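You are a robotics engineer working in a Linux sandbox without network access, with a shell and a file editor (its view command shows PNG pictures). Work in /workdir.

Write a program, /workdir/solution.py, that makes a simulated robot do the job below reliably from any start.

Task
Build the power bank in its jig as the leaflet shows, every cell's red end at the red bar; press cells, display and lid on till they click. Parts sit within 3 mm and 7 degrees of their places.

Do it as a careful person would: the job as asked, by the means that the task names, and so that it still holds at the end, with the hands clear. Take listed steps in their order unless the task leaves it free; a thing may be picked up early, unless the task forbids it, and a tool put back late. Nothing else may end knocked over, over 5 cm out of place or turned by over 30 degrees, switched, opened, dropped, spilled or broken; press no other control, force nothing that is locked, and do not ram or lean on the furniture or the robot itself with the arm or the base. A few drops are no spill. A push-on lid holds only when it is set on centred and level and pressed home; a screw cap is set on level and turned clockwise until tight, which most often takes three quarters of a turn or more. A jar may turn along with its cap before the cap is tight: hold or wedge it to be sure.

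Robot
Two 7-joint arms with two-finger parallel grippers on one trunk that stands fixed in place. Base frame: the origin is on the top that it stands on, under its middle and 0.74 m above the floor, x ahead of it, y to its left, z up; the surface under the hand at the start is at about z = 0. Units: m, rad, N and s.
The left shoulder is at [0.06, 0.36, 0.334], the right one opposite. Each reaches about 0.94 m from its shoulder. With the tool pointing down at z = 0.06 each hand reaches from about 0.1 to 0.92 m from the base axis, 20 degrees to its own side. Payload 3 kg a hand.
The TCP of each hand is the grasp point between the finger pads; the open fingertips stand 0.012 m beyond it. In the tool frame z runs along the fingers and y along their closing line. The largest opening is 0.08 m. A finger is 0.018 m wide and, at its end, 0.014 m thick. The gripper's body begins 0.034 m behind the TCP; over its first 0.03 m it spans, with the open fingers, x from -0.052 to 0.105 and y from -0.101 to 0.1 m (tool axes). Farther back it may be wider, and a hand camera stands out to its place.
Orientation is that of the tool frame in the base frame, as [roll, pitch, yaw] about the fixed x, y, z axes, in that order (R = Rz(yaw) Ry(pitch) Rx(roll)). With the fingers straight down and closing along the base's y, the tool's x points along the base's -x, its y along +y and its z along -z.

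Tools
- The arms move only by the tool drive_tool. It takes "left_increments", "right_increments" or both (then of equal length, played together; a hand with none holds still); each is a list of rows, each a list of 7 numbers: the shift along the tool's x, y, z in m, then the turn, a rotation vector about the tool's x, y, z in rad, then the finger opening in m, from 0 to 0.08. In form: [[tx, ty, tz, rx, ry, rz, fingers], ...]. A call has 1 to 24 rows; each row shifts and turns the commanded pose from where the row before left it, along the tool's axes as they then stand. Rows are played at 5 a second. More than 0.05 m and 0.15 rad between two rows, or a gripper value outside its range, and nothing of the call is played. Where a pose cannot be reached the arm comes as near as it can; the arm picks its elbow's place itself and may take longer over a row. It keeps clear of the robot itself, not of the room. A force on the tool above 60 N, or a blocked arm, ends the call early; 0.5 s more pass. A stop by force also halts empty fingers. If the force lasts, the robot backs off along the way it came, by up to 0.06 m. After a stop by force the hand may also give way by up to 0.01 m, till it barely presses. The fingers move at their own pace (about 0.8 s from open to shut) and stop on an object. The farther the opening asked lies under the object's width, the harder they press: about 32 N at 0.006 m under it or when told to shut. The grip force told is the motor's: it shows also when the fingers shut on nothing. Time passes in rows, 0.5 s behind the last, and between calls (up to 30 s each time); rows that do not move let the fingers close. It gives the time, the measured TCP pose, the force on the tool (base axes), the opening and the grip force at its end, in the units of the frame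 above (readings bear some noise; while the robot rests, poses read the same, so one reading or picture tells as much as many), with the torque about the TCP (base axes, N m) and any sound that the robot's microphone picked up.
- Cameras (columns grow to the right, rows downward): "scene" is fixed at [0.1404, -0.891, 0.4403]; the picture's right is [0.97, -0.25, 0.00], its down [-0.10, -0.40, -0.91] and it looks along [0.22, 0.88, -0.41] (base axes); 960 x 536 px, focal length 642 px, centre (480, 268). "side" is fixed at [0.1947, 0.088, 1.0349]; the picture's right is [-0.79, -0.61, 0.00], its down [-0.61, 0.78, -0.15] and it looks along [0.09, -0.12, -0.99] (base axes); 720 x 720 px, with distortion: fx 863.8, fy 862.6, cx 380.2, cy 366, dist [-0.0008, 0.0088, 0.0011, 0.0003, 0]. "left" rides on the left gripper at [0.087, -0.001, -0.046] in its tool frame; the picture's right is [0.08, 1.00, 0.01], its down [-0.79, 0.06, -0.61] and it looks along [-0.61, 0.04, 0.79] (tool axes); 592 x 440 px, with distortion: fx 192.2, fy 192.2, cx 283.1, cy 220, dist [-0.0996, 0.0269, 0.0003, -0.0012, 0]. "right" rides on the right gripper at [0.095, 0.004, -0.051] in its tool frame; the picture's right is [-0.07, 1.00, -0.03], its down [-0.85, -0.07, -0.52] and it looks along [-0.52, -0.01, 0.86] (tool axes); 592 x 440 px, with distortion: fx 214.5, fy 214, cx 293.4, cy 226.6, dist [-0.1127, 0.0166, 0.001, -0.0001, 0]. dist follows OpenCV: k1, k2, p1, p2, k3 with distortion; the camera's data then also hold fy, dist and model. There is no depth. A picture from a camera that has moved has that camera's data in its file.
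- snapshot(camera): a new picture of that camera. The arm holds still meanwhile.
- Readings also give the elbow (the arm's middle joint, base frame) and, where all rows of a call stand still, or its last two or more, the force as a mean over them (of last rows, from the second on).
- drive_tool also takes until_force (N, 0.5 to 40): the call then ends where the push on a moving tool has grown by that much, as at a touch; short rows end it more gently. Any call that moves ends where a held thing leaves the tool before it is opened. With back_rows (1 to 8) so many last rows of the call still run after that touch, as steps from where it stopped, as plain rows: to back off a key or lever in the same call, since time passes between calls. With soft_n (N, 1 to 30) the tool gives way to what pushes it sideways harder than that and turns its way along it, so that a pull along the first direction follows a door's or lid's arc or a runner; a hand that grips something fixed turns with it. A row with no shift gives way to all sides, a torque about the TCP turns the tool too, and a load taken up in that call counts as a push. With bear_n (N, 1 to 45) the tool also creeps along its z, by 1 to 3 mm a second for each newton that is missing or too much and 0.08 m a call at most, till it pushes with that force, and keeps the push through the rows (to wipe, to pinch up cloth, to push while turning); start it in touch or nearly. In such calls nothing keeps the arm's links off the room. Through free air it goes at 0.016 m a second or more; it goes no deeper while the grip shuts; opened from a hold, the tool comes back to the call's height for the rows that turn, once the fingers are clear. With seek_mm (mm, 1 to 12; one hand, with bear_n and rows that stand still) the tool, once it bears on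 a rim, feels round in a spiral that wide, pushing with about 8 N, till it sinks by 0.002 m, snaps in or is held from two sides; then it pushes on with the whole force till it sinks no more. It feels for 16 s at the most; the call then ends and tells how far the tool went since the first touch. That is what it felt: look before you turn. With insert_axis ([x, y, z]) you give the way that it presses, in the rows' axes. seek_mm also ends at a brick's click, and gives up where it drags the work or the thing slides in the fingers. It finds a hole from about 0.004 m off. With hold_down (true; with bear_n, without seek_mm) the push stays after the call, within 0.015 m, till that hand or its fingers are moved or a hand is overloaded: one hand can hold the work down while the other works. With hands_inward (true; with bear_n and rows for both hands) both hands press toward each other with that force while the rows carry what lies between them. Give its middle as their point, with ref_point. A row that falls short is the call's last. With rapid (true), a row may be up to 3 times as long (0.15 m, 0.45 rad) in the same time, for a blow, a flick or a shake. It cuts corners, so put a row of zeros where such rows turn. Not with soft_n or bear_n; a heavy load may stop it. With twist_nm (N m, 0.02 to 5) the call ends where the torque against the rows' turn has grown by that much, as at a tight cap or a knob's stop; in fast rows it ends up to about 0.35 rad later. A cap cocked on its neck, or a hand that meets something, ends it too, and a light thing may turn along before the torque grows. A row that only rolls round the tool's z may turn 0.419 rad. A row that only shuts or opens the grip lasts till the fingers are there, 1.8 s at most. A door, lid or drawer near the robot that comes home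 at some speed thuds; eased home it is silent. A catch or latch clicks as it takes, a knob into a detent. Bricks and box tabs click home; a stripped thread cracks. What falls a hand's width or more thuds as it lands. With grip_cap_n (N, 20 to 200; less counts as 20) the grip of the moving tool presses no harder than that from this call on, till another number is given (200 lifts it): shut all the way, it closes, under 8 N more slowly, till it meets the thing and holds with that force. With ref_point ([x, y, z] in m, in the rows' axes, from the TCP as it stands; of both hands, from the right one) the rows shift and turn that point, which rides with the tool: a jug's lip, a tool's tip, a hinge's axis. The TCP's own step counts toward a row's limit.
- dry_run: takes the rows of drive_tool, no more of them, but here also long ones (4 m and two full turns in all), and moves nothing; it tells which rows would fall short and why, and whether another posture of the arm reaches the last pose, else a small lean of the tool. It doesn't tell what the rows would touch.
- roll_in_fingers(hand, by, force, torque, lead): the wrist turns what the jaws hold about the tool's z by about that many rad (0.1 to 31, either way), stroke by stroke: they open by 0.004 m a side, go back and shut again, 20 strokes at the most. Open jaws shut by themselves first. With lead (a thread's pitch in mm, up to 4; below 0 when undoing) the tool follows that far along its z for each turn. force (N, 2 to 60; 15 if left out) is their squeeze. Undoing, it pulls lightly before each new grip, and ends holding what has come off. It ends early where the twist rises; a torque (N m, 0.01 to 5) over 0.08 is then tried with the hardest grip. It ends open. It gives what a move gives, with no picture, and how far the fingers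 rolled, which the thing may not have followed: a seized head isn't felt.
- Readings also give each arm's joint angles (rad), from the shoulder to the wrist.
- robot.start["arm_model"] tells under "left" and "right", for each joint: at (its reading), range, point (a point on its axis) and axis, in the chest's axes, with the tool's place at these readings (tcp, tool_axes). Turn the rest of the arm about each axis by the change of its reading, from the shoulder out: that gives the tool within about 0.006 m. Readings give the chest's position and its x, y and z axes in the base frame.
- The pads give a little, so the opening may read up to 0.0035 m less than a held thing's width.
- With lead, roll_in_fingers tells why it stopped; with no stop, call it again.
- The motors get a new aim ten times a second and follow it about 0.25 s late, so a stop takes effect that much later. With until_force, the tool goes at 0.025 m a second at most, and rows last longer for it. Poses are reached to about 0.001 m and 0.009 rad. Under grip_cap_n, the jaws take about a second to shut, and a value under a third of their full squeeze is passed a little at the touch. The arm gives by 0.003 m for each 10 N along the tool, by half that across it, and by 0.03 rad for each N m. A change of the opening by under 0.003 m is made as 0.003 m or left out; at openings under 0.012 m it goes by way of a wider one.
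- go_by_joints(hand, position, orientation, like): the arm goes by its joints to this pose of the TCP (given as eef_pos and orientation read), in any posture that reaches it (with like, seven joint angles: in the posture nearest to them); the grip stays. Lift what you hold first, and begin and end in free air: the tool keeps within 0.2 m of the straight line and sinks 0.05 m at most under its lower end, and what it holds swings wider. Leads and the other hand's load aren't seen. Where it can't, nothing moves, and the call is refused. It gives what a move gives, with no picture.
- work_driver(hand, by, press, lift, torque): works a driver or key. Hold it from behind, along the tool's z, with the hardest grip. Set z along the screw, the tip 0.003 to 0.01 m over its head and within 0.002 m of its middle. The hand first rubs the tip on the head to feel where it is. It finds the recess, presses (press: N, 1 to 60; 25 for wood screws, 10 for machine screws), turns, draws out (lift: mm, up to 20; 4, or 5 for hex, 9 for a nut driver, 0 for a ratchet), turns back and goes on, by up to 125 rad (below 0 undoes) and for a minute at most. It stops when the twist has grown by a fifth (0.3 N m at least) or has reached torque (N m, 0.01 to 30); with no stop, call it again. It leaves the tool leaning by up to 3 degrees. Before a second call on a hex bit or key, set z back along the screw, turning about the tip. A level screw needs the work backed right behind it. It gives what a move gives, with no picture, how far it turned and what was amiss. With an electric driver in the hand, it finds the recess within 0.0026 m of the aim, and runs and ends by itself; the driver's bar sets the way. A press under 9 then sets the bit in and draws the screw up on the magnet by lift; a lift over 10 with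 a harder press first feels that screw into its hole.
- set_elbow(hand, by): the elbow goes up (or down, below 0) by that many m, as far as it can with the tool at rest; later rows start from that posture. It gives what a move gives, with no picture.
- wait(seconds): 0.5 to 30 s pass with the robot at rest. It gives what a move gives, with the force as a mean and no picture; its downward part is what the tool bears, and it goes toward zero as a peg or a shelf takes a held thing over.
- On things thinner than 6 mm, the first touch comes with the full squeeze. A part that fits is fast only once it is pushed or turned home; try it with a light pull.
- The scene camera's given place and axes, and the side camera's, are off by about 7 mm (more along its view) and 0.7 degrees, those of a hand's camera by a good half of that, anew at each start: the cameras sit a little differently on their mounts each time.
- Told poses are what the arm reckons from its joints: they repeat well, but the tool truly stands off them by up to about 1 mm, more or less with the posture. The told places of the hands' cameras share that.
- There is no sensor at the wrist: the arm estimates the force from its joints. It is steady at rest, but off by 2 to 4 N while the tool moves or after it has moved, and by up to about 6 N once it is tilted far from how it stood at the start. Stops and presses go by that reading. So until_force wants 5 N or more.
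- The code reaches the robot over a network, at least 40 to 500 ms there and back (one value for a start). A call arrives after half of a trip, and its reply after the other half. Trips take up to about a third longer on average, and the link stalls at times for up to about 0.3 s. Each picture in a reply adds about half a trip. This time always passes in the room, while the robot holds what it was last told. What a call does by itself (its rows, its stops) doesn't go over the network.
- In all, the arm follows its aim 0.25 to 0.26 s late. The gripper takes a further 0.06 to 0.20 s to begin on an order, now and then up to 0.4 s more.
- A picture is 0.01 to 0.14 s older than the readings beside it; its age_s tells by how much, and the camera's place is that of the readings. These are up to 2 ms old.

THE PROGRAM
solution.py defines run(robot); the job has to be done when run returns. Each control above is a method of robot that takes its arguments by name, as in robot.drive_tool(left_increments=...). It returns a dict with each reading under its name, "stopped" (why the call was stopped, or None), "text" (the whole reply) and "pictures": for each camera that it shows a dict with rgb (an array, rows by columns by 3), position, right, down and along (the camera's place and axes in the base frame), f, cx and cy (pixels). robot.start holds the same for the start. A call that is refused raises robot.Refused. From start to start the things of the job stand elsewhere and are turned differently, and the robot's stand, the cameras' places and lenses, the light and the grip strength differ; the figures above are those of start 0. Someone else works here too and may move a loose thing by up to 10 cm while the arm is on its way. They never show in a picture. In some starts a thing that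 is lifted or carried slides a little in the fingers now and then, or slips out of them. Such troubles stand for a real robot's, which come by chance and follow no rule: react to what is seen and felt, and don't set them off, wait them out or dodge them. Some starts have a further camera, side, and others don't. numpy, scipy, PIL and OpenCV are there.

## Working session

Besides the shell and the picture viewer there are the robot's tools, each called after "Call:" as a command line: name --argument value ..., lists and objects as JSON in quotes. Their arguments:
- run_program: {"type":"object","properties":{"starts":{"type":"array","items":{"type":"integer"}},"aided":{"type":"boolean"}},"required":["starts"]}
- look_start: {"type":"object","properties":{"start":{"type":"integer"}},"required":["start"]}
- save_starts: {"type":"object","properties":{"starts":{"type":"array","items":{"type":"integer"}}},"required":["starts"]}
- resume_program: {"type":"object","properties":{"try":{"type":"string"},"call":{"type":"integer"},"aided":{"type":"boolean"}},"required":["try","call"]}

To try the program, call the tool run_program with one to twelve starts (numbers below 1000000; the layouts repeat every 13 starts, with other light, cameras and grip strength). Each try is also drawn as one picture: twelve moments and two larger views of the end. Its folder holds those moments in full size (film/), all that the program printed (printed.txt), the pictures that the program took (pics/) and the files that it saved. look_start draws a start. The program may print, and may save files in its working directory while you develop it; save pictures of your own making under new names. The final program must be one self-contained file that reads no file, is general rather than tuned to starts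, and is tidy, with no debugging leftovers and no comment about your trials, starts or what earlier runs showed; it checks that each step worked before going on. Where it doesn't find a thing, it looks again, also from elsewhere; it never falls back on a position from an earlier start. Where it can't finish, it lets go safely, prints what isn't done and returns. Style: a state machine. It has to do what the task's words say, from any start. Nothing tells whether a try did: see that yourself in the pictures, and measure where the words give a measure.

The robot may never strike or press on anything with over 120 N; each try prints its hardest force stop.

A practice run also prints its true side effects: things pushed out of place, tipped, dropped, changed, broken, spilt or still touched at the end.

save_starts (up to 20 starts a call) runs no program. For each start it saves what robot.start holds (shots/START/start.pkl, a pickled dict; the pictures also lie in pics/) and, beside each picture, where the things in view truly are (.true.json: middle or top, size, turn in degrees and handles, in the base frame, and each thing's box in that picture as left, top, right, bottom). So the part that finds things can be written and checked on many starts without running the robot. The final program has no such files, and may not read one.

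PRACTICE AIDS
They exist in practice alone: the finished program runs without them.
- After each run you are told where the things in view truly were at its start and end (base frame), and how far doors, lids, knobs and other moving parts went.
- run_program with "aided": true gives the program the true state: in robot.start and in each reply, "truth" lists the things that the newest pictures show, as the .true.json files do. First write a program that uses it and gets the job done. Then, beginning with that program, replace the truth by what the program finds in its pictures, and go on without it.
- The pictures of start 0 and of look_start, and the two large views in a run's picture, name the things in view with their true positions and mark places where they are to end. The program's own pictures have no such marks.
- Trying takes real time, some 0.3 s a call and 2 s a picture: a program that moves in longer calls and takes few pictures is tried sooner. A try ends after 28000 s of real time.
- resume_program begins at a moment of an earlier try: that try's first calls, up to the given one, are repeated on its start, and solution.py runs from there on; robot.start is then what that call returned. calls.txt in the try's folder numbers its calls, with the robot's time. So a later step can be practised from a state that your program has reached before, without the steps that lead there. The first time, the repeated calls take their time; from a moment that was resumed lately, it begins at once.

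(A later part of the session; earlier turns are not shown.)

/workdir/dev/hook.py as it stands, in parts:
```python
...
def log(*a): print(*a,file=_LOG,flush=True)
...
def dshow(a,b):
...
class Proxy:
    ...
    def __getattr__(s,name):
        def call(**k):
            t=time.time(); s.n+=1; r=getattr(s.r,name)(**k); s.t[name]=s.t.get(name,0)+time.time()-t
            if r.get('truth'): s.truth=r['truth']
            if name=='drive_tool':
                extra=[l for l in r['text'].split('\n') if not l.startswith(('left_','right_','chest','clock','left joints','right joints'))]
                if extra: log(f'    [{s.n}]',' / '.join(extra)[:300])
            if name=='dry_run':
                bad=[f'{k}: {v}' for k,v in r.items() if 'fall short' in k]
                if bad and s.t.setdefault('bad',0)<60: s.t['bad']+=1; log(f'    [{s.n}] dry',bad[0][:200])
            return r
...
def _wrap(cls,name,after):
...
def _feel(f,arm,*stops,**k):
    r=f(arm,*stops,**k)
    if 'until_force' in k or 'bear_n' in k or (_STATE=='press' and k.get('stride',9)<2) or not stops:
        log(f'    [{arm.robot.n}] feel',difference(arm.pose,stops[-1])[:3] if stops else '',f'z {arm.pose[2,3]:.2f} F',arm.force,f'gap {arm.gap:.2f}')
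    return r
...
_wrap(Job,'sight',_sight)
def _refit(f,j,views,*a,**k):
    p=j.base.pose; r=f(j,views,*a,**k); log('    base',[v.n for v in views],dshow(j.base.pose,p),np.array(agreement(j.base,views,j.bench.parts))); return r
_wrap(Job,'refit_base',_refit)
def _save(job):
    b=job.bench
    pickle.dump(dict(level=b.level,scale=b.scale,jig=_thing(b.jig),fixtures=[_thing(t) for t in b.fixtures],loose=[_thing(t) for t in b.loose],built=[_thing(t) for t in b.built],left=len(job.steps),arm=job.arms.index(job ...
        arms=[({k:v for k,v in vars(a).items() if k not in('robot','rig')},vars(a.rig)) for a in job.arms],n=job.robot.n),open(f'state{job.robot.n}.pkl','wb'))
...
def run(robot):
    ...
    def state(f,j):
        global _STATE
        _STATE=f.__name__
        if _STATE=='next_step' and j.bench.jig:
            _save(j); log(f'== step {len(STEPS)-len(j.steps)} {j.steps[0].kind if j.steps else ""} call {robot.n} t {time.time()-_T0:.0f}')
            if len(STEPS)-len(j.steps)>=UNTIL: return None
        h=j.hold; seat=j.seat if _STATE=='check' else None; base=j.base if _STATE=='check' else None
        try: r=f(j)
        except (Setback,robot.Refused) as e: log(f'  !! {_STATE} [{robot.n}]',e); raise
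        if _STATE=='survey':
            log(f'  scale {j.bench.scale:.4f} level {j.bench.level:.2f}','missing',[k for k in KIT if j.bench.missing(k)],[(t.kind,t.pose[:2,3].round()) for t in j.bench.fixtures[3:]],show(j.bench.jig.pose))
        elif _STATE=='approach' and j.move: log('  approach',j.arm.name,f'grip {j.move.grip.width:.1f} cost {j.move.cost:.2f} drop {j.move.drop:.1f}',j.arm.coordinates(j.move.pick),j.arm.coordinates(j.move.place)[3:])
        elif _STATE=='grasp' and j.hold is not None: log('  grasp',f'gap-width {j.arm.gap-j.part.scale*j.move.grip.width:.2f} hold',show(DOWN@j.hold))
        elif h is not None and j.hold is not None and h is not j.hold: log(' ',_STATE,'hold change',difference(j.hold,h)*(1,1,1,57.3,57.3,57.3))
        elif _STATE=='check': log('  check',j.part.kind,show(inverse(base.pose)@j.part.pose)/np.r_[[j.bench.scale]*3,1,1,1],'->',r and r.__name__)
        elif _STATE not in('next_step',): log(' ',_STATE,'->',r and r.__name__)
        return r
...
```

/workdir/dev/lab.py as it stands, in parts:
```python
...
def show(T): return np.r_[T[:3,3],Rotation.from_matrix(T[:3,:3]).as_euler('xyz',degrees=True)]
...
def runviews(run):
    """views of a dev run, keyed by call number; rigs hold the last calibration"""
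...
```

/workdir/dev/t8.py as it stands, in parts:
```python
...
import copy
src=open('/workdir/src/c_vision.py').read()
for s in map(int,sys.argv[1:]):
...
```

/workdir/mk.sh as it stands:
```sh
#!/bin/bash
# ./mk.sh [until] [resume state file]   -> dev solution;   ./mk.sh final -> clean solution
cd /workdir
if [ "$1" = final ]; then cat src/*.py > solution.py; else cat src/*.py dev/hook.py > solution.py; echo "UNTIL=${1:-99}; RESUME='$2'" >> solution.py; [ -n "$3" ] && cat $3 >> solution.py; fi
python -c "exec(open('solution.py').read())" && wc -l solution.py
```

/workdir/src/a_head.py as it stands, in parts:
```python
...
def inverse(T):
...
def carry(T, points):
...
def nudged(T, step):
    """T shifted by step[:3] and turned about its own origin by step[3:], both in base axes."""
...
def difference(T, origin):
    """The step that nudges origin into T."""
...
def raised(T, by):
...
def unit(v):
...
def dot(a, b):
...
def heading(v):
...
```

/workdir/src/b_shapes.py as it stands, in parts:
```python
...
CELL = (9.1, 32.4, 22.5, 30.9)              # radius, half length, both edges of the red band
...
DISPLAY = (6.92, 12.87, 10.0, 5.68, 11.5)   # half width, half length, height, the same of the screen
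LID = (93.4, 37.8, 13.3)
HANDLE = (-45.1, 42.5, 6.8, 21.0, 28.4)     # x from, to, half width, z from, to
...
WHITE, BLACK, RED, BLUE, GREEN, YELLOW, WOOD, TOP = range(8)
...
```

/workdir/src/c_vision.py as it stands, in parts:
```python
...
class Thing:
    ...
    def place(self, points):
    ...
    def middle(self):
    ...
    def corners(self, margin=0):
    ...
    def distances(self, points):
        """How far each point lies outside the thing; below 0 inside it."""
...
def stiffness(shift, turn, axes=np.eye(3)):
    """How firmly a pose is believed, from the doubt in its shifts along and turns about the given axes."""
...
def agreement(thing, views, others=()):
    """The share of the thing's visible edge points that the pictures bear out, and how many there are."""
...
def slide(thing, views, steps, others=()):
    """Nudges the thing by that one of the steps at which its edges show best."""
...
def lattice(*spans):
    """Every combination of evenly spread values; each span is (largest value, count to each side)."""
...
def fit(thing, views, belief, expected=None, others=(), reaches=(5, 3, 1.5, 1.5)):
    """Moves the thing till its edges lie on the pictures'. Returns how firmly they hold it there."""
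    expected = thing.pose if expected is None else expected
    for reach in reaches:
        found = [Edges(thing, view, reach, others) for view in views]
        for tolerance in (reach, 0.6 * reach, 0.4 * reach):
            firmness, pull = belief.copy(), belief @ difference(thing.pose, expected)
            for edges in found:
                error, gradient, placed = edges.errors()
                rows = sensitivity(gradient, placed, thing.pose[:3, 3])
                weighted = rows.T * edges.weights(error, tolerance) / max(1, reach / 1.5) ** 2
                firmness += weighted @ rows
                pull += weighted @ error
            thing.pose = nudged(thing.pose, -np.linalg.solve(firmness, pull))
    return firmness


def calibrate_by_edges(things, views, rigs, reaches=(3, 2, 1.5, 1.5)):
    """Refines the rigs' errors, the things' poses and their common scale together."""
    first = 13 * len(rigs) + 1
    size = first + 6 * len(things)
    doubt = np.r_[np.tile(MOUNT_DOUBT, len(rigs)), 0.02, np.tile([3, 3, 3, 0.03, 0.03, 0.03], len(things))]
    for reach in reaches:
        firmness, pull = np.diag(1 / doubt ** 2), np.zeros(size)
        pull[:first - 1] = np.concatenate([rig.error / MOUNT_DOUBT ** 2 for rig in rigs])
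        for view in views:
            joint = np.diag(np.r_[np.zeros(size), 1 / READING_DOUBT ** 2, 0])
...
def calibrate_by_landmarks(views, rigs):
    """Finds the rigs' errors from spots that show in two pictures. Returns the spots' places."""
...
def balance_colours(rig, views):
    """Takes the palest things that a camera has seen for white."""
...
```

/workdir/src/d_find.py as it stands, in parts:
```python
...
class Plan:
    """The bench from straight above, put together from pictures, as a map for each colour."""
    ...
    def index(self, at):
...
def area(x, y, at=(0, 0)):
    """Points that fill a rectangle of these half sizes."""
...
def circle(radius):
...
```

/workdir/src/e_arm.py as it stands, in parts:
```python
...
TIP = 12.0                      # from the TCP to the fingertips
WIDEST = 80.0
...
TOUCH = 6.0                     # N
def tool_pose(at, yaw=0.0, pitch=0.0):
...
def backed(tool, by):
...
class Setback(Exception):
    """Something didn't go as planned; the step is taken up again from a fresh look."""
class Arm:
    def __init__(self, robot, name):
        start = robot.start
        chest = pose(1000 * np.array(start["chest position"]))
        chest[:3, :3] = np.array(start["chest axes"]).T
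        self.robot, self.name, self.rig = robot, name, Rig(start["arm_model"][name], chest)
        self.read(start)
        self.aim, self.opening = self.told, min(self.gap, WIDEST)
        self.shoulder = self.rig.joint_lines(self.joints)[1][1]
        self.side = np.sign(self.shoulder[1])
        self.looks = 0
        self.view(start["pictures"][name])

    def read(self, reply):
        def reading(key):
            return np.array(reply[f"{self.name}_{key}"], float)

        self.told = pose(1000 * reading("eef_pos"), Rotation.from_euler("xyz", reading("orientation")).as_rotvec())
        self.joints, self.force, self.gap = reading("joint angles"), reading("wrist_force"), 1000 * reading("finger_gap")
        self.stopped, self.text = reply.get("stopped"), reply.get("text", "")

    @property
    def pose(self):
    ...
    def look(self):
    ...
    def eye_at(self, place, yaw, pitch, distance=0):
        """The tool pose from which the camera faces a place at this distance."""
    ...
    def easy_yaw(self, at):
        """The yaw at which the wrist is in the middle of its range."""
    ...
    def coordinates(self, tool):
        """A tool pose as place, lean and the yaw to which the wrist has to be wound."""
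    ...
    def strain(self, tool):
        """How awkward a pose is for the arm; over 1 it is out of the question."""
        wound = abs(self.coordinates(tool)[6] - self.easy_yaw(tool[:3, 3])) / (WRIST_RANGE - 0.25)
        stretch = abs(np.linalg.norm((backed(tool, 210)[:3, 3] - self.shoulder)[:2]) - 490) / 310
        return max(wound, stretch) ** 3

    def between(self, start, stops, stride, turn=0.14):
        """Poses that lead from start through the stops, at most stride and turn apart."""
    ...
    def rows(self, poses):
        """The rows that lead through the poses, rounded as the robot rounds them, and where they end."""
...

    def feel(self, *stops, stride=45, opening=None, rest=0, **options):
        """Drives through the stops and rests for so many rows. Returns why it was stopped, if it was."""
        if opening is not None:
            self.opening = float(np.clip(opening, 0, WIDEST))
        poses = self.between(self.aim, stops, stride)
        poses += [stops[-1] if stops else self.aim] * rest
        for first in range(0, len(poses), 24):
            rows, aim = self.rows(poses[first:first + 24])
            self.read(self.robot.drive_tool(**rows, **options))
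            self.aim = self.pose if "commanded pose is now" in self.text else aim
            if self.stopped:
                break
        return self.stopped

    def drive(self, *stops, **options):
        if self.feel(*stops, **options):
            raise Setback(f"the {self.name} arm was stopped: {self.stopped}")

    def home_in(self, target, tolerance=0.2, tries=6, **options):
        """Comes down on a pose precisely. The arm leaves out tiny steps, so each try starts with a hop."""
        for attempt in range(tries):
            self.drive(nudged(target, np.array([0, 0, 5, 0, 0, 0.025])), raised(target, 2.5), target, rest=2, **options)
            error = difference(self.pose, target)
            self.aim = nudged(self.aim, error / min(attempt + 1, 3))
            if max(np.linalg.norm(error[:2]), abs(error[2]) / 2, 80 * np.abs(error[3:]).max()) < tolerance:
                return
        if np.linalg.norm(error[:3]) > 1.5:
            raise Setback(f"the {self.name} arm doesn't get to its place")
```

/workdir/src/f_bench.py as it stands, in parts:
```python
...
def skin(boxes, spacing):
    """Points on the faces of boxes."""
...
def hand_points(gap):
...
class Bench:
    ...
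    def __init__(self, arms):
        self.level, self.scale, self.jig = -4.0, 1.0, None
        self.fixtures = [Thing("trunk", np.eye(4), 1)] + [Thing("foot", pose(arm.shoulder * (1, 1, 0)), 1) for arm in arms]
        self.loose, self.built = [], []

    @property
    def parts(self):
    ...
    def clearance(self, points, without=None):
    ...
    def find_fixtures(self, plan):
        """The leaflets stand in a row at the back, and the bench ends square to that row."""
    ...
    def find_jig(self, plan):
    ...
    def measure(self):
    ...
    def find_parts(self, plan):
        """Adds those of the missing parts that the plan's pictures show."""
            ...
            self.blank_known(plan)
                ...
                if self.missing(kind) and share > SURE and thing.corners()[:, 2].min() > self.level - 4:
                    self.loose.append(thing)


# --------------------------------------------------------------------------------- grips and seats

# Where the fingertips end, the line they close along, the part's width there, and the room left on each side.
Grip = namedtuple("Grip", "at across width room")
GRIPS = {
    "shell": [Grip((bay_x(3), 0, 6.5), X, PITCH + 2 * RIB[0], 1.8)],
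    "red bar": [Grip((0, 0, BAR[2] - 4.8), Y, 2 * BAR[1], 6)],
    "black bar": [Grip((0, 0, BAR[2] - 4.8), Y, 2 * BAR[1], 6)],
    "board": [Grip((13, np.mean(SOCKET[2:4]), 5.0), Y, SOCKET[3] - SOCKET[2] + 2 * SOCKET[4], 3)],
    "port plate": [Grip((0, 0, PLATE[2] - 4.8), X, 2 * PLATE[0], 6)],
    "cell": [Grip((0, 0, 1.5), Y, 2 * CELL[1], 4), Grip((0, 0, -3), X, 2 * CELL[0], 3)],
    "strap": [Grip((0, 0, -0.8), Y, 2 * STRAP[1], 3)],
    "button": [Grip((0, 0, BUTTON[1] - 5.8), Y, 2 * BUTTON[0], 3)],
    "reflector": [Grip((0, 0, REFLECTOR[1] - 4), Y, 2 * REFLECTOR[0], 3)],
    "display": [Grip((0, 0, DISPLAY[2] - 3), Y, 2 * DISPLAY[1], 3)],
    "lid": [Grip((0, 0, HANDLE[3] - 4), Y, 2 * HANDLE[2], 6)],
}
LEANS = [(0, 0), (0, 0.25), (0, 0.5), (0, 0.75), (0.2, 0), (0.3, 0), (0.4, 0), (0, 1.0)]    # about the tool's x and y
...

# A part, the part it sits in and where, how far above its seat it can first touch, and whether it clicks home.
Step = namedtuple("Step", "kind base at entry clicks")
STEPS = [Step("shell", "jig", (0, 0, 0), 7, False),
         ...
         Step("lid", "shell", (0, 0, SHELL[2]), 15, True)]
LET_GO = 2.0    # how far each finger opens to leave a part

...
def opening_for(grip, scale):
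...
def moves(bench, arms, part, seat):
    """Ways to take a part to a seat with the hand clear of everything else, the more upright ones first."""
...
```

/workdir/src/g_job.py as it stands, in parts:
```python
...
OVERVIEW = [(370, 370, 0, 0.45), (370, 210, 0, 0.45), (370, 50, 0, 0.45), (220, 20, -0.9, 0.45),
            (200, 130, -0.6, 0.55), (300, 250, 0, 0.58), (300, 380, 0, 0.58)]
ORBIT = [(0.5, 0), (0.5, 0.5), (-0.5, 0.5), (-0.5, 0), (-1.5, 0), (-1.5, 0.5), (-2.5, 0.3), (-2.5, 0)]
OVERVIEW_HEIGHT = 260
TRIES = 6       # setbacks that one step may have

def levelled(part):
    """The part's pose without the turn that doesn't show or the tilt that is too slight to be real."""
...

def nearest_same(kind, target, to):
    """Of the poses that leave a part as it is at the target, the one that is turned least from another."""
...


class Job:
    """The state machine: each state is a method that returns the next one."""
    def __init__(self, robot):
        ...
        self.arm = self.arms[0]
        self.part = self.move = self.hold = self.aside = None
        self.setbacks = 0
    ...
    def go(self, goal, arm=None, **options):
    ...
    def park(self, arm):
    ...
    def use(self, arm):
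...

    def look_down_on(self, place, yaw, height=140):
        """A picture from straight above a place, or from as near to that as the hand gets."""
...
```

```bash
cd /workdir
python - <<'E'
import re
def sub(f,a,b):
    s=open(f).read(); assert s.count(a)==1,(f,a,s.count(a)); open(f,'w').write(s.replace(a,b))
f='src/e_arm.py'
s=open(f).read()
s=s[:s.index('    def feel(self')]+'''    def feel(self, *stops, stride=45, opening=None, rest=0, **options):
        """Drives through the stops and rests for so many rows. Returns why it was stopped, if it was."""
        if opening is not None:
            self.opening = float(np.clip(opening, 0, WIDEST))
        poses = self.between(self.aim, stops, stride)
        poses += [stops[-1] if stops else self.aim] * rest
        for first in range(0, len(poses), 24):
            rows, self.aim = self.rows(poses[first:first + 24])
            self.read(self.robot.drive_tool(**rows, **options))
            if "on the row's line" in self.text:
                way = unit(poses[-1][:3, 3] - poses[0][:3, 3])
                self.aim = pose(way * dot(way, difference(self.pose, self.aim)[:3])) @ self.aim
            elif self.stopped or "bear_n" in options:
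                self.aim = self.pose
            if self.stopped:
                break
        return self.stopped

    def drive(self, *stops, **options):
        if self.feel(*stops, **options):
            raise Setback(f"the {self.name} arm was stopped: {self.stopped}")

    def home_in(self, target, points, tolerance, tries=4):
        """Comes down on a pose till these points of the tool are within tolerance of their places, seen from above.

        The arm leaves out tiny steps, so each try starts with a hop.
        """
        for attempt in range(tries):
            self.drive(nudged(target, np.array([0, 0, 5, 0, 0, 0.025])), raised(target, 2.5), target, rest=1)
            off = np.linalg.norm((carry(self.pose, points) - carry(target, points))[:, :2], axis=1).max()
            self.aim = nudged(self.aim, difference(self.pose, target) * (1 if off > 0.8 else 0.5))
            if off < tolerance:
                return
        if off > 2:
            raise Setback(f"the {self.name} arm doesn't get to its place")
'''
open(f,'w').write(s)
sub(f,'''        self.read(start)
        self.aim,''','''        self.clicked = False
        self.read(start)
        self.aim,''')
sub(f,'''reply.get("text", "")
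''','''reply.get("text", "")
        self.clicked |= any(sound in str(reply.get("heard")) for sound in ("snap", "click"))
''')
sub(f,'''        return max(wound, stretch) ** 3''','''        return max(wound, stretch, (50 - self.side * tool[1, 3]) / 320) ** 3''')
f='src/c_vision.py'
sub(f,'''    """Refines the rigs' errors, the things' poses and their common scale together."""''','''    """Refines the rigs' errors, the things' poses and their common scale together. The first thing lies level."""''')
sub(f,'''    for reach in reaches:
        firmness, pull = np.diag(1 / doubt ** 2), np.zeros(size)
''','''    tilt = slice(first + 3, first + 5)
    doubt[tilt] = 3e-4
    for reach in reaches:
        firmness, pull = np.diag(1 / doubt ** 2), np.zeros(size)
        pull[tilt] = np.cross(Z, things[0].pose[:3, 2])[:2] / doubt[tilt] ** 2
''')
f='src/f_bench.py'
sub(f,'''        self.loose, self.built = [], []
''','''        self.loose, self.built = [], []
        self.plan = None    # the last plan of the whole bench
''')
sub(f,'''                    self.loose.append(thing)
''','''                    self.loose.append(thing)

    def in_the_way(self, part):
        """The loose things that lie where a part is to come down."""
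        points = part.place(skin([(part.shape.low - 3, part.shape.high + (3, 3, 15))], 3))
        points = np.r_[points, part.place(np.c_[(spots := area(*part.shape.high[:2])), np.full(len(spots), 4)])]
        return [thing for thing in self.loose if thing.distances(points).min() < 0]

    def free_places(self, part):
        """Poses in which a part can be laid on the bare top, the nearest first."""
        spots = self.plan.places[::10, ::10][self.plan.maps[TOP][::10, ::10] > 0.5]
        footprint = area(*(part.scale * part.shape.high[:2] + 12))
        for spot in sorted(spots, key=lambda spot: np.linalg.norm(spot - part.middle)):
            for turn in (0, 0.5, -0.5, 1, -1, 1.5):
                at = pose((*spot[:2], self.level - part.scale * part.shape.low[2]), (heading(part.pose[:3, 0]) + turn) * Z)
                under = carry(at, np.c_[footprint, np.zeros(len(footprint))])
                if self.plan.maps[TOP][self.plan.index(under[:, :2])].min() > 0.5 and self.clearance(under + 12 * Z, part) > 11:
                    yield at
                    break
''')
sub(f,'''# A part, the part it sits in and where, how far above its seat it can first touch, and whether it clicks home.
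Step = namedtuple("Step", "kind base at entry clicks")''','''# A part, the part it sits in and where, and how far above its seat it can first touch.
Step = namedtuple("Step", "kind base at entry")''')
s=open(f).read(); s=re.sub(r', (False|True)\)(,|\]| for bay)',r')\2',s); open(f,'w').write(s)
sub(f,'''LET_GO = 2.0 ''','''# Where the parts that click home are pressed, and with what gap between the fingers.
PRESSES = {"cell": [((0, 0, CELL[0]), 22)], "display": [((0, 0, DISPLAY[2]), 0)],
           "lid": [((0, 0, HANDLE[4]), 0), ((-68, 0, LID[2]), 40), ((68, 0, LID[2]), 52)]}
LET_GO = 2.0 ''')
f='src/g_job.py'
s=open(f).read()
s=s[:s.index('    def look_down_on')]+'''    def look_from(self, eye, yaw, pitch=0.4):
        """A picture from a place, or from as near to it as the hand gets."""
        arm = self.arm
        inward = unit((300 * X - eye) * (1, 1, 0))
        for higher, aside, turn in itertools.product((0, 50, 120), (0, 40, 80, 140), (0, 0.8, -0.8, 1.6, -1.6)):
            tool = arm.eye_at(eye + higher * Z + aside * inward, yaw + turn, pitch)
            if arm.strain(tool) < 1 and self.bench.clearance(carry(tool, hand_points(WIDEST))) > 8:
                if stops := self.way(arm, tool):
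                    arm.drive(*stops, rest=1)
                    return arm.look()
        raise Setback("no place to look from")

    def look_round(self, place, yaw):
        """Pictures of a place from both sides."""
        side = carry(pose(turn=yaw * Z), 70 * Y)
        eyes = [np.r_[place[:2], self.bench.level + 145] + way * side for way in (1, -1)]
        return [self.look_from(eye, yaw) for eye in sorted(eyes, key=lambda eye: np.linalg.norm(eye - self.arm.aim[:3, 3]))]

    # What the states share

    @property
    def step(self):
        return self.steps[0]

    @property
    def base(self):
        return next(thing for thing in self.bench.parts if thing.kind == self.step.base)

    @property
    def seat(self):
        if self.aside is not None:
            return self.aside
        return self.base.pose @ pose(self.bench.scale * np.array(self.step.at))

    @property
    def seated_tool(self):
        """The tool's pose when the part that it holds is in its seat."""
        return nearest_same(self.part.kind, self.seat, self.move.place @ self.hold) @ inverse(self.hold)

    @property
    def yaw(self):
        return self.arm.coordinates(self.arm.aim)[6]

    def overview(self, arm):
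        self.use(arm)
        for x, y, yaw, pitch in OVERVIEW:
            self.go(arm.eye_at(np.array([x, y * arm.side, OVERVIEW_HEIGHT]), yaw * arm.side, pitch), rest=1)
            yield arm.look()

    def refit_assembly(self, views):
        """The shell has some play in the jig and takes the other parts along; the board has some of its own."""
        for thing in self.bench.built:
            if thing.kind in ("shell", "board"):
                before = thing.pose
                fit(thing, views, stiffness((0.3, 0.3, 0.01), (1e-4, 1e-4, 0.005)), others=self.bench.parts, reaches=(2, 1.5, 1.5))
                for other in self.bench.built[1:] if thing.kind == "shell" else ():
                    other.pose = thing.pose @ inverse(before) @ other.pose

    def sight(self, part, views, span):
        """Fits a resting part to fresh pictures. Tells whether they, and the newest above all, bear it out."""
        others = self.bench.parts
        slide(part, views, lattice((span, 5), (span, 5), (span / 2, 1), (0, 0), (0, 0), (span / 80, 1)), others)
        fit(part, views, stiffness((3, 3, 3), (0.1, 0.1, 0.1)), others=others, reaches=(3, 2, 1.5))
        part.pose = levelled(part)
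        fit(part, views, stiffness((3, 3, 3), (1e-4, 1e-4, 0.1)), others=others, reaches=(1.5, 1.5))
        return min(agreement(part, some, others)[0] for some in (views, views[-1:])) > 0.4

    def choose_move(self):
        for move in itertools.islice(moves(self.bench, self.arms, self.part, self.seat), 100):
            self.use(move.arm)
            over_pick, over_seat = raised(move.pick, 60), raised(move.place, 50)
            if self.way(move.arm, over_pick, then=(move.pick, over_pick, over_seat, move.place)):
                return move
        return None

    def holding(self):
        return self.hold is not None and max(0.3, self.width - 4) < self.arm.gap < self.width + 2.5

    @property
    def width(self):
        return self.part.scale * self.move.grip.width

    def let_go(self):
        arm = self.arm
        self.part.pose, self.hold = arm.pose @ self.hold, None
        arm.drive(opening=max(self.width, arm.gap) + 2 * LET_GO, rest=2)
        arm.drive(raised(arm.aim, 6), raised(arm.aim, 22), stride=6)

    def lose(self):
        """Strikes off the part in hand, which isn't where it should be."""
        self.bench.loose.remove(self.part)
        self.last_seen = self.part.middle
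        return Setback(f"the {self.part.kind} isn't where it was")

    # The states

    def start(self):
        for arm in self.arms:
            x, y, z = arm.aim[:3, 3]
            arm.drive(raised(arm.aim, max(0, 330 - z)), tool_pose((410, y, 340)), opening=WIDEST)
        return self.survey

    def survey(self):
        bench, views, rigs = self.bench, [], [arm.rig for arm in self.arms]
        for arm in self.arms:
            views += self.overview(arm)
            for yaw, pitch in ORBIT:
                arm.drive(arm.eye_at(310 * X, yaw * arm.side, pitch, 240), rest=1)
                views.append(arm.look())
            balance_colours(arm.rig, views)
        calibrate_by_landmarks(views, rigs)
        bench.plan = Plan(views, bench.level + 10)
        bench.find_fixtures(bench.plan)
        bench.find_jig(bench.plan)
        if not bench.jig:
            raise Setback("the jig isn't in sight")
        calibrate_by_edges([bench.jig], views, rigs)
        bench.measure()
        bench.find_parts(bench.plan)
        for arm in self.arms[::-1]:
            self.use(arm)
            for quarters, along in CLOSE_UP:
                tool = tool_pose(bench.jig.place((along, 0, 62)), heading(bench.jig.pose[:3, 1]) - arm.side * quarters * np.pi / 2)
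                views.append(self.look_from(carry(tool, arm.rig.camera[:3, 3]), arm.coordinates(tool)[6], 0))
        calibrate_by_edges([thing for thing in bench.parts if thing.kind != "cell"], views, rigs)
        bench.measure()
        return self.next_step

    def next_step(self):
        if not self.steps:
            return self.finish
        bench, self.aside = self.bench, None
        wanted = [thing for thing in bench.loose if thing.kind == self.step.kind]
        if not wanted or self.last_seen is not None:
            return self.search
        for self.part in bench.in_the_way(wanted[0].at(self.seat)):
            if self.part not in wanted:
                return self.make_room
        for self.part in sorted(wanted, key=lambda thing: np.linalg.norm(thing.middle - self.seat[:3, 3])):
            if move := self.choose_move():
                self.move = move
                return self.approach
        raise Setback(f"no hand gets at the {self.step.kind}")

    def make_room(self):
        for self.aside in itertools.islice(self.bench.free_places(self.part), 0, 60, 6):
            if move := self.choose_move():
                self.move = move
                return self.approach
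        raise Setback(f"the {self.part.kind} is in the way")

    def search(self):
        """Looks for missing parts: first round the place where one was last seen, then all over the bench."""
        bench, place, self.last_seen = self.bench, self.last_seen, None
        if place is not None:
            self.use(max(self.arms, key=lambda arm: arm.side * place[1] + 100 * (arm is self.arm)))
            eyes = np.c_[place[:2] + circle(75)[::3], np.full(4, bench.level + 200)]
            bench.find_parts(Plan([self.look_from(eye, self.arm.easy_yaw(place)) for eye in eyes], bench.level + 10))
        else:
            self.setbacks += 1
            bench.plan, bench.loose = Plan([view for arm in self.arms for view in self.overview(arm)], bench.level + 10), []
            bench.find_parts(bench.plan)
            if self.step.kind not in [thing.kind for thing in bench.loose]:
                raise Setback(f"no {self.step.kind} is in sight")
        return self.next_step

    def approach(self):
        arm, part, planned = self.arm, self.part, self.part.pose

        def pick():
            return nearest_same(part.kind, part.pose, planned) @ inverse(planned) @ self.move.pick

        views = self.look_round(part.middle, arm.coordinates(self.move.pick)[6])
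        if not self.sight(part, views, 4):
            raise self.lose()
        back = part.scale * (part.shape.high[2] - self.move.grip.at[2]) + 4
        self.go(backed(pick(), back + 3), opening=opening_for(self.move.grip, part.scale), rest=2)
        if not self.sight(part, views + [arm.look()], 1):
            raise self.lose()
        self.move = self.move._replace(pick=pick())
        arm.home_in(backed(self.move.pick, back), [TIP * Z], 0.8)
        return self.grasp

    def grasp(self):
        arm, part = self.arm, self.part
        arm.feel(self.move.pick, stride=3, until_force=TOUCH + 2)
        if np.linalg.norm(difference(arm.pose, self.move.pick)[:3]) > 2:
            raise Setback(f"the fingers met something beside the {part.kind}")
        arm.drive(opening=0, rest=2)
        view = arm.look()
        part.pose = view.tool @ squared(inverse(view.tool) @ part.pose, self.move.grip, part.scale)
        fit(part, [view], stiffness((1, 0.3, 0.02), (0.002, 0.001, 0.01), view.tool[:3, :3]), others=self.bench.parts, reaches=(2, 1.5, 1.5))
        self.hold = inverse(view.tool) @ part.pose
        if not self.holding():
            raise Setback(f"the fingers didn't close on the {part.kind}")
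        arm.clicked = False
        arm.drive(raised(arm.aim, 16), stride=4)
        return self.bring

    def bring(self):
        arm, part = self.arm, self.part
        self.go(raised(self.seated_tool, self.step.entry + 15), rest=1)
        if not self.holding():
            raise Setback(f"the {part.kind} isn't in the fingers")
        view = arm.look()
        part.pose = view.tool @ self.hold
        fit(part, [view], stiffness((1, 0.3, 0.02), (0.002, 0.001, 0.01), view.tool[:3, :3]), reaches=(2, 1.5, 1.5))
        self.hold = inverse(view.tool) @ part.pose
        return self.insert if self.aside is None else self.lay_aside

    def lay_aside(self):
        self.arm.feel(raised(self.seated_tool, -2), stride=3, until_force=TOUCH)
        self.let_go()
        return self.next_step

    def insert(self):
        arm, part = self.arm, self.part
        tool = raised(self.seated_tool, self.move.drop)

        def lowered():
            arm.feel(raised(arm.aim, tool[2, 3] - 0.6 - arm.aim[2, 3]), stride=1.5, rest=1, until_force=TOUCH)
            return arm.pose[2, 3] - tool[2, 3] < 1.0

        over = max(self.step.entry * part.scale - self.move.drop, 0) + 1.5
        arm.home_in(raised(tool, over), part.at(self.hold).corners(), 0.4)
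        arm.look()
        if not lowered():
            arm.look()
            arm.feel(rest=1, bear_n=9, seek_mm=2, insert_axis=(-arm.aim[2, :3]).tolist())
            arm.look()
            if not lowered():
                raise Setback(f"the {part.kind} doesn't go in")
        arm.look()
        seat = self.seated_tool @ self.hold
        self.let_go()
        part.pose = seat
        return self.press if part.kind in PRESSES else self.check

    def press(self):
        arm, part = self.arm, self.part
        for at, gap in PRESSES[part.kind]:
            tool = min((tool_pose(part.place(at) + TIP * Z, heading(way * self.seat[:3, 0])) for way in (1, -1)),
                       key=lambda tool: abs(arm.coordinates(tool)[6] - self.yaw) + 9 * (arm.strain(tool) > 1))
            arm.drive(opening=gap, rest=1)
            self.go(raised(tool, 14))
            arm.feel(raised(tool, -4), stride=2, until_force=TOUCH)
            for _ in range(14):
                clicked = arm.clicked
                arm.drive(raised(arm.aim, -2.5), stride=1.3)
                if clicked and arm.force[2] > 10 or arm.force[2] > FIRMEST:
                    break
            left = arm.pose[2, 3] - tool[2, 3]
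            arm.drive(raised(tool, 5), raised(tool, 25), stride=7)
            if left < 1.3 and arm.clicked:
                return self.check
        raise Setback(f"the {part.kind} doesn't click home")

    def check(self):
        part, bench = self.part, self.bench
        views = self.look_round((part.middle + bench.jig.middle) / 2, self.yaw)
        self.refit_assembly(views)
        part.pose = seat = nearest_same(part.kind, self.seat, part.pose)
        fit(part, views, stiffness((0.5, 0.5, 0.3), (0.01, 0.01, 0.01)), others=bench.parts, reaches=(2, 1.5, 1.5))
        off = np.linalg.norm(part.corners() - part.at(seat).corners(), axis=1).max()
        share = agreement(part, views, bench.parts)[0]
        log("    verdict", np.array([off, share]), dshow(part.pose, seat))
        part.pose = pose((*part.pose[:2, 3], seat[2, 3]), heading(part.pose[:3, 0]) * Z) if part.kind in ("shell", "board") else seat
        bench.loose.remove(part)
        bench.built.append(part)
        self.steps.pop(0)
        self.setbacks = 0
        return self.next_step

    def recover(self):
        arm = self.arm
        if self.holding():
            arm.drive(raised(arm.aim, 20), stride=4)
            return self.bring
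        if self.hold is not None:
            self.let_go()
            self.lose()
        else:
            arm.drive(raised(arm.aim, 20), stride=6)
        return self.next_step if self.bench.jig else self.survey

    def give_up(self):
        print("Not done:", ", ".join(step.kind for step in self.steps))

    def finish(self):
        self.park(self.arm)


def run(robot):
    Job(robot).run()
'''
open(f,'w').write(s)
sub(f,'''OVERVIEW_HEIGHT = 260
''','''CLOSE_UP = [(0, -50), (0, 50), (1, 40), (1, -30), (2, -50), (2, 50)]    # quarter turns, place along the jig
OVERVIEW_HEIGHT = 260
FIRMEST = 46    # N
''')
sub(f,'self.hold = self.aside = None','self.hold = self.aside = self.last_seen = None')
sub(f,'''def nearest_same(''','''def squared(hold, grip, scale):
    """A part's pose in tool axes once the pads have turned it square and pushed it to the middle."""
    across = hold[:3, :3] @ grip.across
    turn = np.cross(across, Y) * np.sign(across[1]) * (abs(across[1]) > 0.95)
    pivot = carry(hold, scale * np.array(grip.at))
    return pose(pivot * (1, 0, 1), turn) @ pose(-pivot) @ hold


def nearest_same(''')
f='dev/hook.py'
s=open(f).read()
a=s.index('def _refit'); b=s.index('def _save')
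s=s[:a]+'''def _refit(f,j,views,*a,**k):
    B=[t for t in j.bench.built if t.kind in('shell','board')]; P=[t.pose for t in B]; r=f(j,views,*a,**k)
    if B: log('    base',[v.n for v in views],*[x for t,p in zip(B,P) for x in (dshow(t.pose,p)[[0,1,5]],round(agreement(t,views,j.bench.parts)[0],2))])
_wrap(Job,'refit_assembly',_refit)
'''+s[b:]
s=s.replace("if 'until_force' in k or 'bear_n' in k or (_STATE=='press' and k.get('stride',9)<2) or not stops:","if 'until_force' in k or 'bear_n' in k or (_STATE=='press' and k.get('stride',9)<2):")
s=s.replace("""feel',difference(arm.pose,stops[-1])[:3] if stops else '',""","""{"seek" if "bear_n" in k else "feel"}',difference(arm.pose,raised(_JOB.seated_tool,_JOB.move.drop) if _STATE=='insert' else stops[-1])[:3],""")
s=s.replace("""if extra: log(f'    [{s.n}]',' / '.join(extra)[:300])""","""extra=[l for l in extra if 'as much as was asked' not in l]
                if extra: log(f'    [{s.n}]',' / '.join(extra)[:400])""")
s=s.replace("""        elif _STATE=='check': log('  check',j.part.kind,show(inverse(base.pose)@j.part.pose)/np.r_[[j.bench.scale]*3,1,1,1],'->',r and r.__name__)\n""","")
s=s.replace("elif _STATE not in('next_step',):","elif _STATE not in('next_step','insert','press','check','start'):")
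open(f,'w').write(s)
E
grep -n "Step(" src/f_bench.py | head -3; ./mk.sh
```

```text
147:STEPS = [Step("shell", "jig", (0, 0, 0), 7),
148:         Step("red bar", "shell", (BAYS_X, 34.1, SHELL[4]), 11),
149:         Step("black bar", "shell", (BAYS_X, -34.1, SHELL[4]), 11),
1801 solution.py
```

Call:
run_program --starts '[4,5,0]' --aided true

```text
start 4: the program ran to its end; ended at 432 s after 299 calls; force stops 0; side effects: none; picture: runs/012_start4/film.png
truly, at the start (base frame, m): power bank shell middle [0.461, -0.002, 0.002], turned -88.0 degrees; red contact bar middle [0.491, 0.217, 0.003], turned -91.0 degrees; black contact bar middle [0.449, 0.218, 0.003], turned -91.0 degrees; power bank board middle [0.375, -0.154, 0.007], turned -91.0 degrees; port plate middle [0.238, -0.165, 0.005], turned -1.0 degrees; cell strap middle [0.298, -0.2, 0.003], turned -91.0 degrees; lamp reflector middle [0.218, -0.211, 0.0], turned -79.0 degrees; power button middle [0.23, 0.073, -0.003], turned 102.0 degrees; round cell middle [0.427, 0.36, 0.0], turned -126.0 degrees; round cell middle [0.375, 0.22, 0.004], turned -91.0 degrees; round cell middle [0.374, 0.165, 0.004], turned -91.0 degrees; round cell middle [0.277, 0.347, -0.001], turned -131.0 degrees; round cell middle [0.27, 0.221, 0.004], turned -91.0 degrees; round cell middle [0.269, 0.167, 0.004], turned -91.0 degrees; charge display middle [0.144, -0.16, -0.005], turned 96.0 degrees; power bank lid middle [0.388, -0.332, 0.008], turned 13.0 degrees
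truly, at the end (base frame, m): power bank shell middle [0.303, 0.011, 0.011], turned -91.0 degrees; red contact bar middle [0.339, 0.035, 0.01], turned -91.0 degrees; black contact bar middle [0.267, 0.036, 0.01], turned -91.0 degrees; power bank board middle [0.375, -0.154, 0.007], turned -91.0 degrees; port plate middle [0.238, -0.165, 0.005], turned -1.0 degrees; cell strap middle [0.298, -0.2, 0.003], turned -91.0 degrees; lamp reflector middle [0.218, -0.211, 0.0], turned -79.0 degrees; power button middle [0.23, 0.073, -0.003], turned 102.0 degrees; round cell middle [0.427, 0.36, 0.0], turned -126.0 degrees; round cell middle [0.375, 0.22, 0.004], turned -91.0 degrees; round cell middle [0.374, 0.165, 0.004], turned -91.0 degrees; round cell middle [0.277, 0.347, -0.001], turned -131.0 degrees; round cell middle [0.27, 0.221, 0.004], turned -91.0 degrees; round cell middle [0.269, 0.167, 0.004], turned -91.0 degrees; charge display middle [0.144, -0.16, -0.005], turned 96.0 degrees; power bank lid middle [0.388, -0.332, 0.008], turned 13.0 degrees
Setback: the left arm was stopped: stopped in row 4 (left hand): the held thing left the tool; the commanded pose is now the measured one
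Setback: the black bar isn't where it was
Setback: no hand gets at the black bar
Setback: no hand gets at the black bar
Setback: no hand gets at the black bar
Not done: black bar, board, port plate, cell, cell, cell, cell, cell, cell, strap, display, reflector, button, lid

start 5: the program ran to its end; ended at 227 s after 157 calls; force stops 0; side effects: none; picture: runs/012_start5/film.png
truly, at the start (base frame, m): power bank shell middle [0.447, 0.035, 0.003], turned -90.0 degrees; red contact bar middle [0.463, 0.232, 0.004], turned -89.0 degrees; black contact bar middle [0.425, 0.232, 0.004], turned -89.0 degrees; power bank board middle [0.369, -0.146, 0.008], turned -89.0 degrees; port plate middle [0.245, -0.16, 0.006], turned 1.0 degrees; cell strap middle [0.301, -0.19, 0.004], turned -89.0 degrees; lamp reflector middle [0.147, -0.118, -0.003], turned 91.0 degrees; power button middle [0.213, -0.077, -0.001], turned 84.0 degrees; round cell middle [0.318, 0.368, 0.001], turned 147.0 degrees; round cell middle [0.358, 0.231, 0.005], turned -89.0 degrees; round cell middle [0.338, 0.141, 0.003], turned -115.0 degrees; round cell middle [0.181, 0.272, 0.001], turned 61.0 degrees; round cell middle [0.066, 0.14, 0.001], turned -91.0 degrees; round cell middle [0.164, 0.041, 0.001], turned 68.0 degrees; charge display middle [0.368, -0.072, -0.003], turned -166.0 degrees; power bank lid middle [0.395, -0.324, 0.008], turned 145.0 degrees
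truly, at the end (base frame, m): power bank shell middle [0.293, 0.019, 0.011], turned -89.0 degrees; red contact bar middle [0.463, 0.232, 0.004], turned -89.0 degrees; black contact bar middle [0.425, 0.232, 0.004], turned -89.0 degrees; power bank board middle [0.369, -0.146, 0.008], turned -89.0 degrees; port plate middle [0.245, -0.16, 0.006], turned 1.0 degrees; cell strap middle [0.301, -0.19, 0.004], turned -89.0 degrees; lamp reflector middle [0.147, -0.118, -0.003], turned 91.0 degrees; power button middle [0.213, -0.077, -0.001], turned 84.0 degrees; round cell middle [0.318, 0.368, 0.001], turned 147.0 degrees; round cell middle [0.358, 0.231, 0.005], turned -89.0 degrees; round cell middle [0.338, 0.141, 0.003], turned -115.0 degrees; round cell middle [0.181, 0.272, 0.001], turned 61.0 degrees; round cell middle [0.066, 0.14, 0.001], turned -91.0 degrees; round cell middle [0.164, 0.041, 0.001], turned 68.0 degrees; charge display middle [0.368, -0.072, -0.003], turned -166.0 degrees; power bank lid middle [0.395, -0.324, 0.008], turned 145.0 degrees
Setback: no hand gets at the red bar
Setback: no hand gets at the red bar
Setback: no hand gets at the red bar
Setback: no hand gets at the red bar
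Setback: no hand gets at the red bar
Setback: no hand gets at the red bar
Not done: red bar, black bar, board, port plate, cell, cell, cell, cell, cell, cell, strap, display, reflector, button, lid

start 0: the program ran to its end; ended at 376 s after 232 calls; force stops 0; side effects: none; picture: runs/012_start0/film.png
truly, at the start (base frame, m): power bank shell middle [0.453, -0.061, 0.011], turned -91.0 degrees; red contact bar middle [0.451, 0.163, 0.012], turned -84.0 degrees; black contact bar middle [0.412, 0.158, 0.012], turned -84.0 degrees; power bank board middle [0.391, -0.222, 0.016], turned -84.0 degrees; port plate middle [0.264, -0.249, 0.014], turned 6.0 degrees; cell strap middle [0.325, -0.274, 0.012], turned -84.0 degrees; lamp reflector middle [0.248, -0.212, 0.009], turned 105.0 degrees; power button middle [0.35, -0.374, 0.007], turned 166.0 degrees; round cell middle [0.392, 0.309, 0.009], turned -90.0 degrees; round cell middle [0.343, 0.151, 0.013], turned -84.0 degrees; round cell middle [0.402, 0.038, 0.009], turned 116.0 degrees; round cell middle [0.232, 0.288, 0.009], turned 134.0 degrees; round cell middle [0.245, 0.14, 0.013], turned -84.0 degrees; round cell middle [0.209, 0.057, 0.013], turned 17.0 degrees; charge display middle [0.344, -0.456, 0.005], turned 12.0 degrees; power bank lid middle [0.282, -0.073, 0.022], turned -166.0 degrees
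truly, at the end (base frame, m): power bank shell middle [0.299, -0.066, 0.019], turned -84.0 degrees; red contact bar middle [0.451, 0.163, 0.012], turned -84.0 degrees; black contact bar middle [0.412, 0.158, 0.012], turned -84.0 degrees; power bank board middle [0.391, -0.222, 0.016], turned -84.0 degrees; port plate middle [0.264, -0.249, 0.014], turned 6.0 degrees; cell strap middle [0.325, -0.274, 0.012], turned -84.0 degrees; lamp reflector middle [0.248, -0.212, 0.009], turned 105.0 degrees; power button middle [0.35, -0.374, 0.007], turned 166.0 degrees; round cell middle [0.392, 0.309, 0.009], turned -90.0 degrees; round cell middle [0.343, 0.151, 0.013], turned -84.0 degrees; round cell middle [0.402, 0.038, 0.009], turned 116.0 degrees; round cell middle [0.232, 0.288, 0.009], turned 134.0 degrees; round cell middle [0.245, 0.14, 0.013], turned -84.0 degrees; round cell middle [0.209, 0.057, 0.013], turned 17.0 degrees; charge display middle [0.344, -0.456, 0.005], turned 12.0 degrees; power bank lid middle [0.132, -0.124, 0.014], turned -80.0 degrees
Setback: the right hand has no clear way
Setback: the right hand has no clear way
Setback: the right hand has no clear way
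Setback: the right hand has no clear way
Setback: the right hand has no clear way
Setback: the right hand has no clear way
Not done: red bar, black bar, board, port plate, cell, cell, cell, cell, cell, cell, strap, display, reflector, button, lid
```

```bash
cd /workdir && cut -c1-330 runs/012_start4/log.txt | head -60; echo; cut -c1-250 runs/012_start0/log.txt | head -36
```

```text
  scale 1.0578 level -9.91 missing [] [('leaflet', array([531., -42.])), ('beyond', array([ 531., -497.]))] [302.9   10.3   -1.45  -0.01   0.   -90.97]
== step 0 shell call 119 t 201
    sight [126, 129] [ 0.23  0.09 -0.1  -0.95  0.01 -0.01] [0.98 0.96] foot 0.46
    sight [126, 129, 132] [-0.02 -0.02 -0.07  0.    0.   -0.  ] [0.98 0.96 0.99] foot 0.38
    home 2 [ 0.15 -0.13 -0.55  1.25  1.87 -1.55]
  approach left grip 25.1 cost 0.50 drop 0.0 [460.63  12.11   9.35  -0.    -0.     0.     0.04] [ 0.    0.   -0.   -0.02]
    [135] feel [ 0.28 -0.03 -0.29] z 9.06 F [-0.4 -0.8  0. ] gap 30.40
  grasp gap-width -1.35 hold [ -0.24 -13.8  -18.69  -0.06   0.29 -90.06]
  bring hold change [-0.09  0.23 -0.01 -0.36 -0.02 -0.38]
    home 4 [ 0.   -0.7  -0.29 -6.66 -4.02 -2.22]
    [147] feel [-0.29 -0.5   4.73] z 21.81 F [-0.7  1.1 -0.3] gap 25.20
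    [149] the left tool went since the first touch: [-0.0004, 0.001, -0.0005]
    [149] seek [-0.38  0.89  0.15] z 17.23 F [  0.4 -15.3   2. ] gap 25.20
    [151] feel [-0.68  0.89 -0.05] z 17.03 F [-0.6 -2.3 -0.4] gap 25.20
    verdict [1.13 0.94] [-0.79 -0.29  0.4  -0.2   0.11 -0.07]
== step 1 red bar call 160 t 265
    sight [164, 167] [-0.45  0.16  0.53 -0.09  0.   -0.01] [0.94 0.89] foot 3.98
    sight [164, 167, 170] [-0.03 -0.16  0.05  0.    0.    0.01] [0.94 0.85 0.8 ] foot 4.03
    home 2 [-0.61 -0.25  0.19  1.92 -2.95 -0.24]
  approach left grip 2.3 cost 0.02 drop 0.0 [490.79 217.32  19.03  -0.    -0.     0.    -1.59] [ 0.   -0.    0.   -1.59]
    [173] feel [ 0.1  -0.45 -0.03] z 18.99 F [-0.2 -1.4  0.6] gap 14.10
  grasp gap-width -1.43 hold [ -0.34  -0.08 -24.91   0.02  -0.13  -0.02]
  bring hold change [ 0.02  0.04 -0.   -0.05 -0.    0.13]
    home 4 [ 0.06 -0.54  0.32 -2.14  4.05 -0.54]
    [185] feel [-0.51 -0.34 -0.52] z 25.06 F [-1.1  0.2 -0.5] gap 1.00
    base [191, 194] [0.1  0.07 0.07] 0.9
    verdict [0.9  0.86] [ 0.44 -0.08 -0.48  0.05 -0.24  0.05]
== step 2 black bar call 194 t 303
    sight [198, 201] [-0.32 -0.1  -0.5  -1.93  0.08  0.01] [0.89 0.94] foot 3.73
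    sight [198, 201, 204] [ 0.16 -0.18  0.2   0.    0.    0.05] [0.89 0.94 0.86] foot 3.92
    home 1 [-0.3   0.02 -0.79 -3.01  0.17 -0.5 ]
  approach left grip 2.3 cost 0.09 drop 0.0 [448.63 217.81  18.92  -0.    -0.     0.    -1.59] [-0.   -0.    0.   -1.59]
    [206] feel [-0.39  0.23 -0.2 ] z 18.72 F [-1.2 -0.5  1. ] gap 13.90
  grasp gap-width -1.43 hold [ -0.17  -0.06 -24.66   0.02   0.21  -0.03]
  bring hold change [ 0.58  0.03 -0.    0.06 -0.01 -0.07]
    [215] stopped in row 4 (left hand): the held thing left the tool; the commanded pose is now the measured one
  !! insert [215] the left arm was stopped: stopped in row 4 (left hand): the held thing left the tool; the commanded pose is now the measured one
  recover -> next_step
== step 2 black bar call 217 t 327
  search -> next_step
== step 2 black bar call 229 t 337
    [233] dry right hand would fall short: row 2, 3, 4 (row 2: the arm would meet the robot's body; short by 0.03 m and 0.227 rad; another posture of the arm reaches the last pose)
    [235] right hand out of reach, approached as far as the arm can: row 20 (row 20: the arm would meet the robot's body; short by 0.003 m and 0.035 rad)
    sight [237, 240] [ 6.26 -3.67 -3.9   0.06  0.37  0.04] [0.06 0.9 ] foot 3.09
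  !! approach [240] the black bar isn't where it was
  recover -> next_step
== step 2 black bar call 241 t 348
  search -> next_step
== step 2 black bar call 253 t 359
  search -> next_step
== step 2 black bar call 297 t 411
  !! next_step [297] no hand gets at the black bar
  recover -> next_step
== step 2 black bar call 298 t 419
  !! next_step [298] no hand gets at the black bar
  recover -> next_step
== step 2 black bar call 299 t 420
  !! next_step [299] no hand gets at the black bar
  give_up -> None
END left 14 calls 299 t 420 {'drive_tool': 208, 'dry_run': 36, 'snapshot': 68, 'bad': 1}

  scale 0.9959 level -0.20 missing [] [('leaflet', array([517., -54.])), ('leaflet', array([433., 688.])), ('beyond', array([ 572., -546.]))] [298.92 -65.24   7.77  -0.01   0.01 -83.58]
== step 0 shell call 118 t 229
  make_room -> approach
    sight [123, 126] [ 0.2   0.08 -0.11 -0.08  0.15 -0.03] [0.74 0.82] foot 7.71
    sight [123, 126, 129] [-0.15  0.2   0.13 -0.   -0.    0.02] [0.81 0.76 0.82] foot 7.83
    home 2 [-0.17 -0.45  0.31  0.56  3.62 -2.36]
  approach right grip 13.6 cost 0.66 drop 0.0 [281.73 -72.46  36.57   0.     0.    -0.     0.24] [ 0.   -0.    0.    1.74]
    [132] feel [-0.08  0.14 -0.05] z 36.52 F [ 0.3 -1.2 -1.3] gap 25.40
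  grasp gap-width -0.34 hold [   0.46    0.03  -28.92   -0.05    0.26 -179.88]
  bring hold change [ 0.04  0.01 -0.   -0.04  0.03  0.01]
    [139] feel [-0.11  0.34  2.03] z 28.75 F [ 1.8  0.3 -2.8] gap 13.20
  lay_aside -> next_step
== step 0 shell call 141 t 264
    sight [145, 148] [ 0.33 -0.21 -0.2  -1.03  0.03 -0.01] [0.98 0.99] foot 0.21
    sight [145, 148, 151] [ 0.02 -0.   -0.08  0.   -0.   -0.01] [0.98 0.99 0.99] foot 0.12
    home 1 [-0.55  0.26 -0.15  3.84 -1.64  1.27]
  approach right grip 25.1 cost 0.42 drop 0.0 [452.66 -47.44  18.4    0.    -0.     0.    -0.01] [ 0.    0.   -0.    0.11]
    [153] feel [ 0.25  0.14 -0.12] z 18.28 F [ 0.2  0.  -0.5] gap 28.40
  grasp gap-width -1.20 hold [ -0.2  -12.82 -18.69   0.11   0.21 -90.03]
  bring hold change [-0.17 -0.06 -0.   -0.02 -0.04 -0.13]
    home 3 [ 0.02 -0.14 -0.   -1.64  1.25  0.04]
    [164] feel [ 0.43 -0.35  0.07] z 26.47 F [-0.4 -0.7  1.3] gap 23.80
    verdict [0.6  0.98] [ 0.22  0.25  0.12 -0.16  0.05 -0.11]
== step 1 red bar call 173 t 301
    sight [177, 180] [-0.21 -0.11  0.07 -1.97 -0.18 -0.13] [0.96 0.9 ] foot 3.68
    [181] dry right hand would fall short: row 2, 3 (row 2: the arm would meet the other arm; short by 0.046 m and 0.087 rad; another posture of the arm reaches the last pose)
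    [182] dry right hand would fall short: row 2, 3, 4 (row 2: the arm would meet the other arm; short by 0.175 m and 0.384 rad; another posture of the arm reaches the last pose)
  !! approach [182] the right hand has no clear way
  recover -> next_step
== step 1 red bar call 183 t 310
    sight [187, 190] [-0.05 -0.06 -0.17 -0.    0.    0.05] [0.91 0.96] foot 3.51
    [191] dry right hand would fall short: row 1, 2, 3 (row 1: the arm would meet the other arm; short by 0.033 m and 0.0 rad; another posture of the arm reaches the last pose)
    [192] dry right hand would fall short: row 1, 2, 3 (row 1: the arm would meet the other arm; short by 0.033 m and 0.0 rad; another posture of the arm reaches the last pose)
  !! approach [192] the right hand has no clear way
  recover -> next_step
== step 1 red bar call 193 t 317
```

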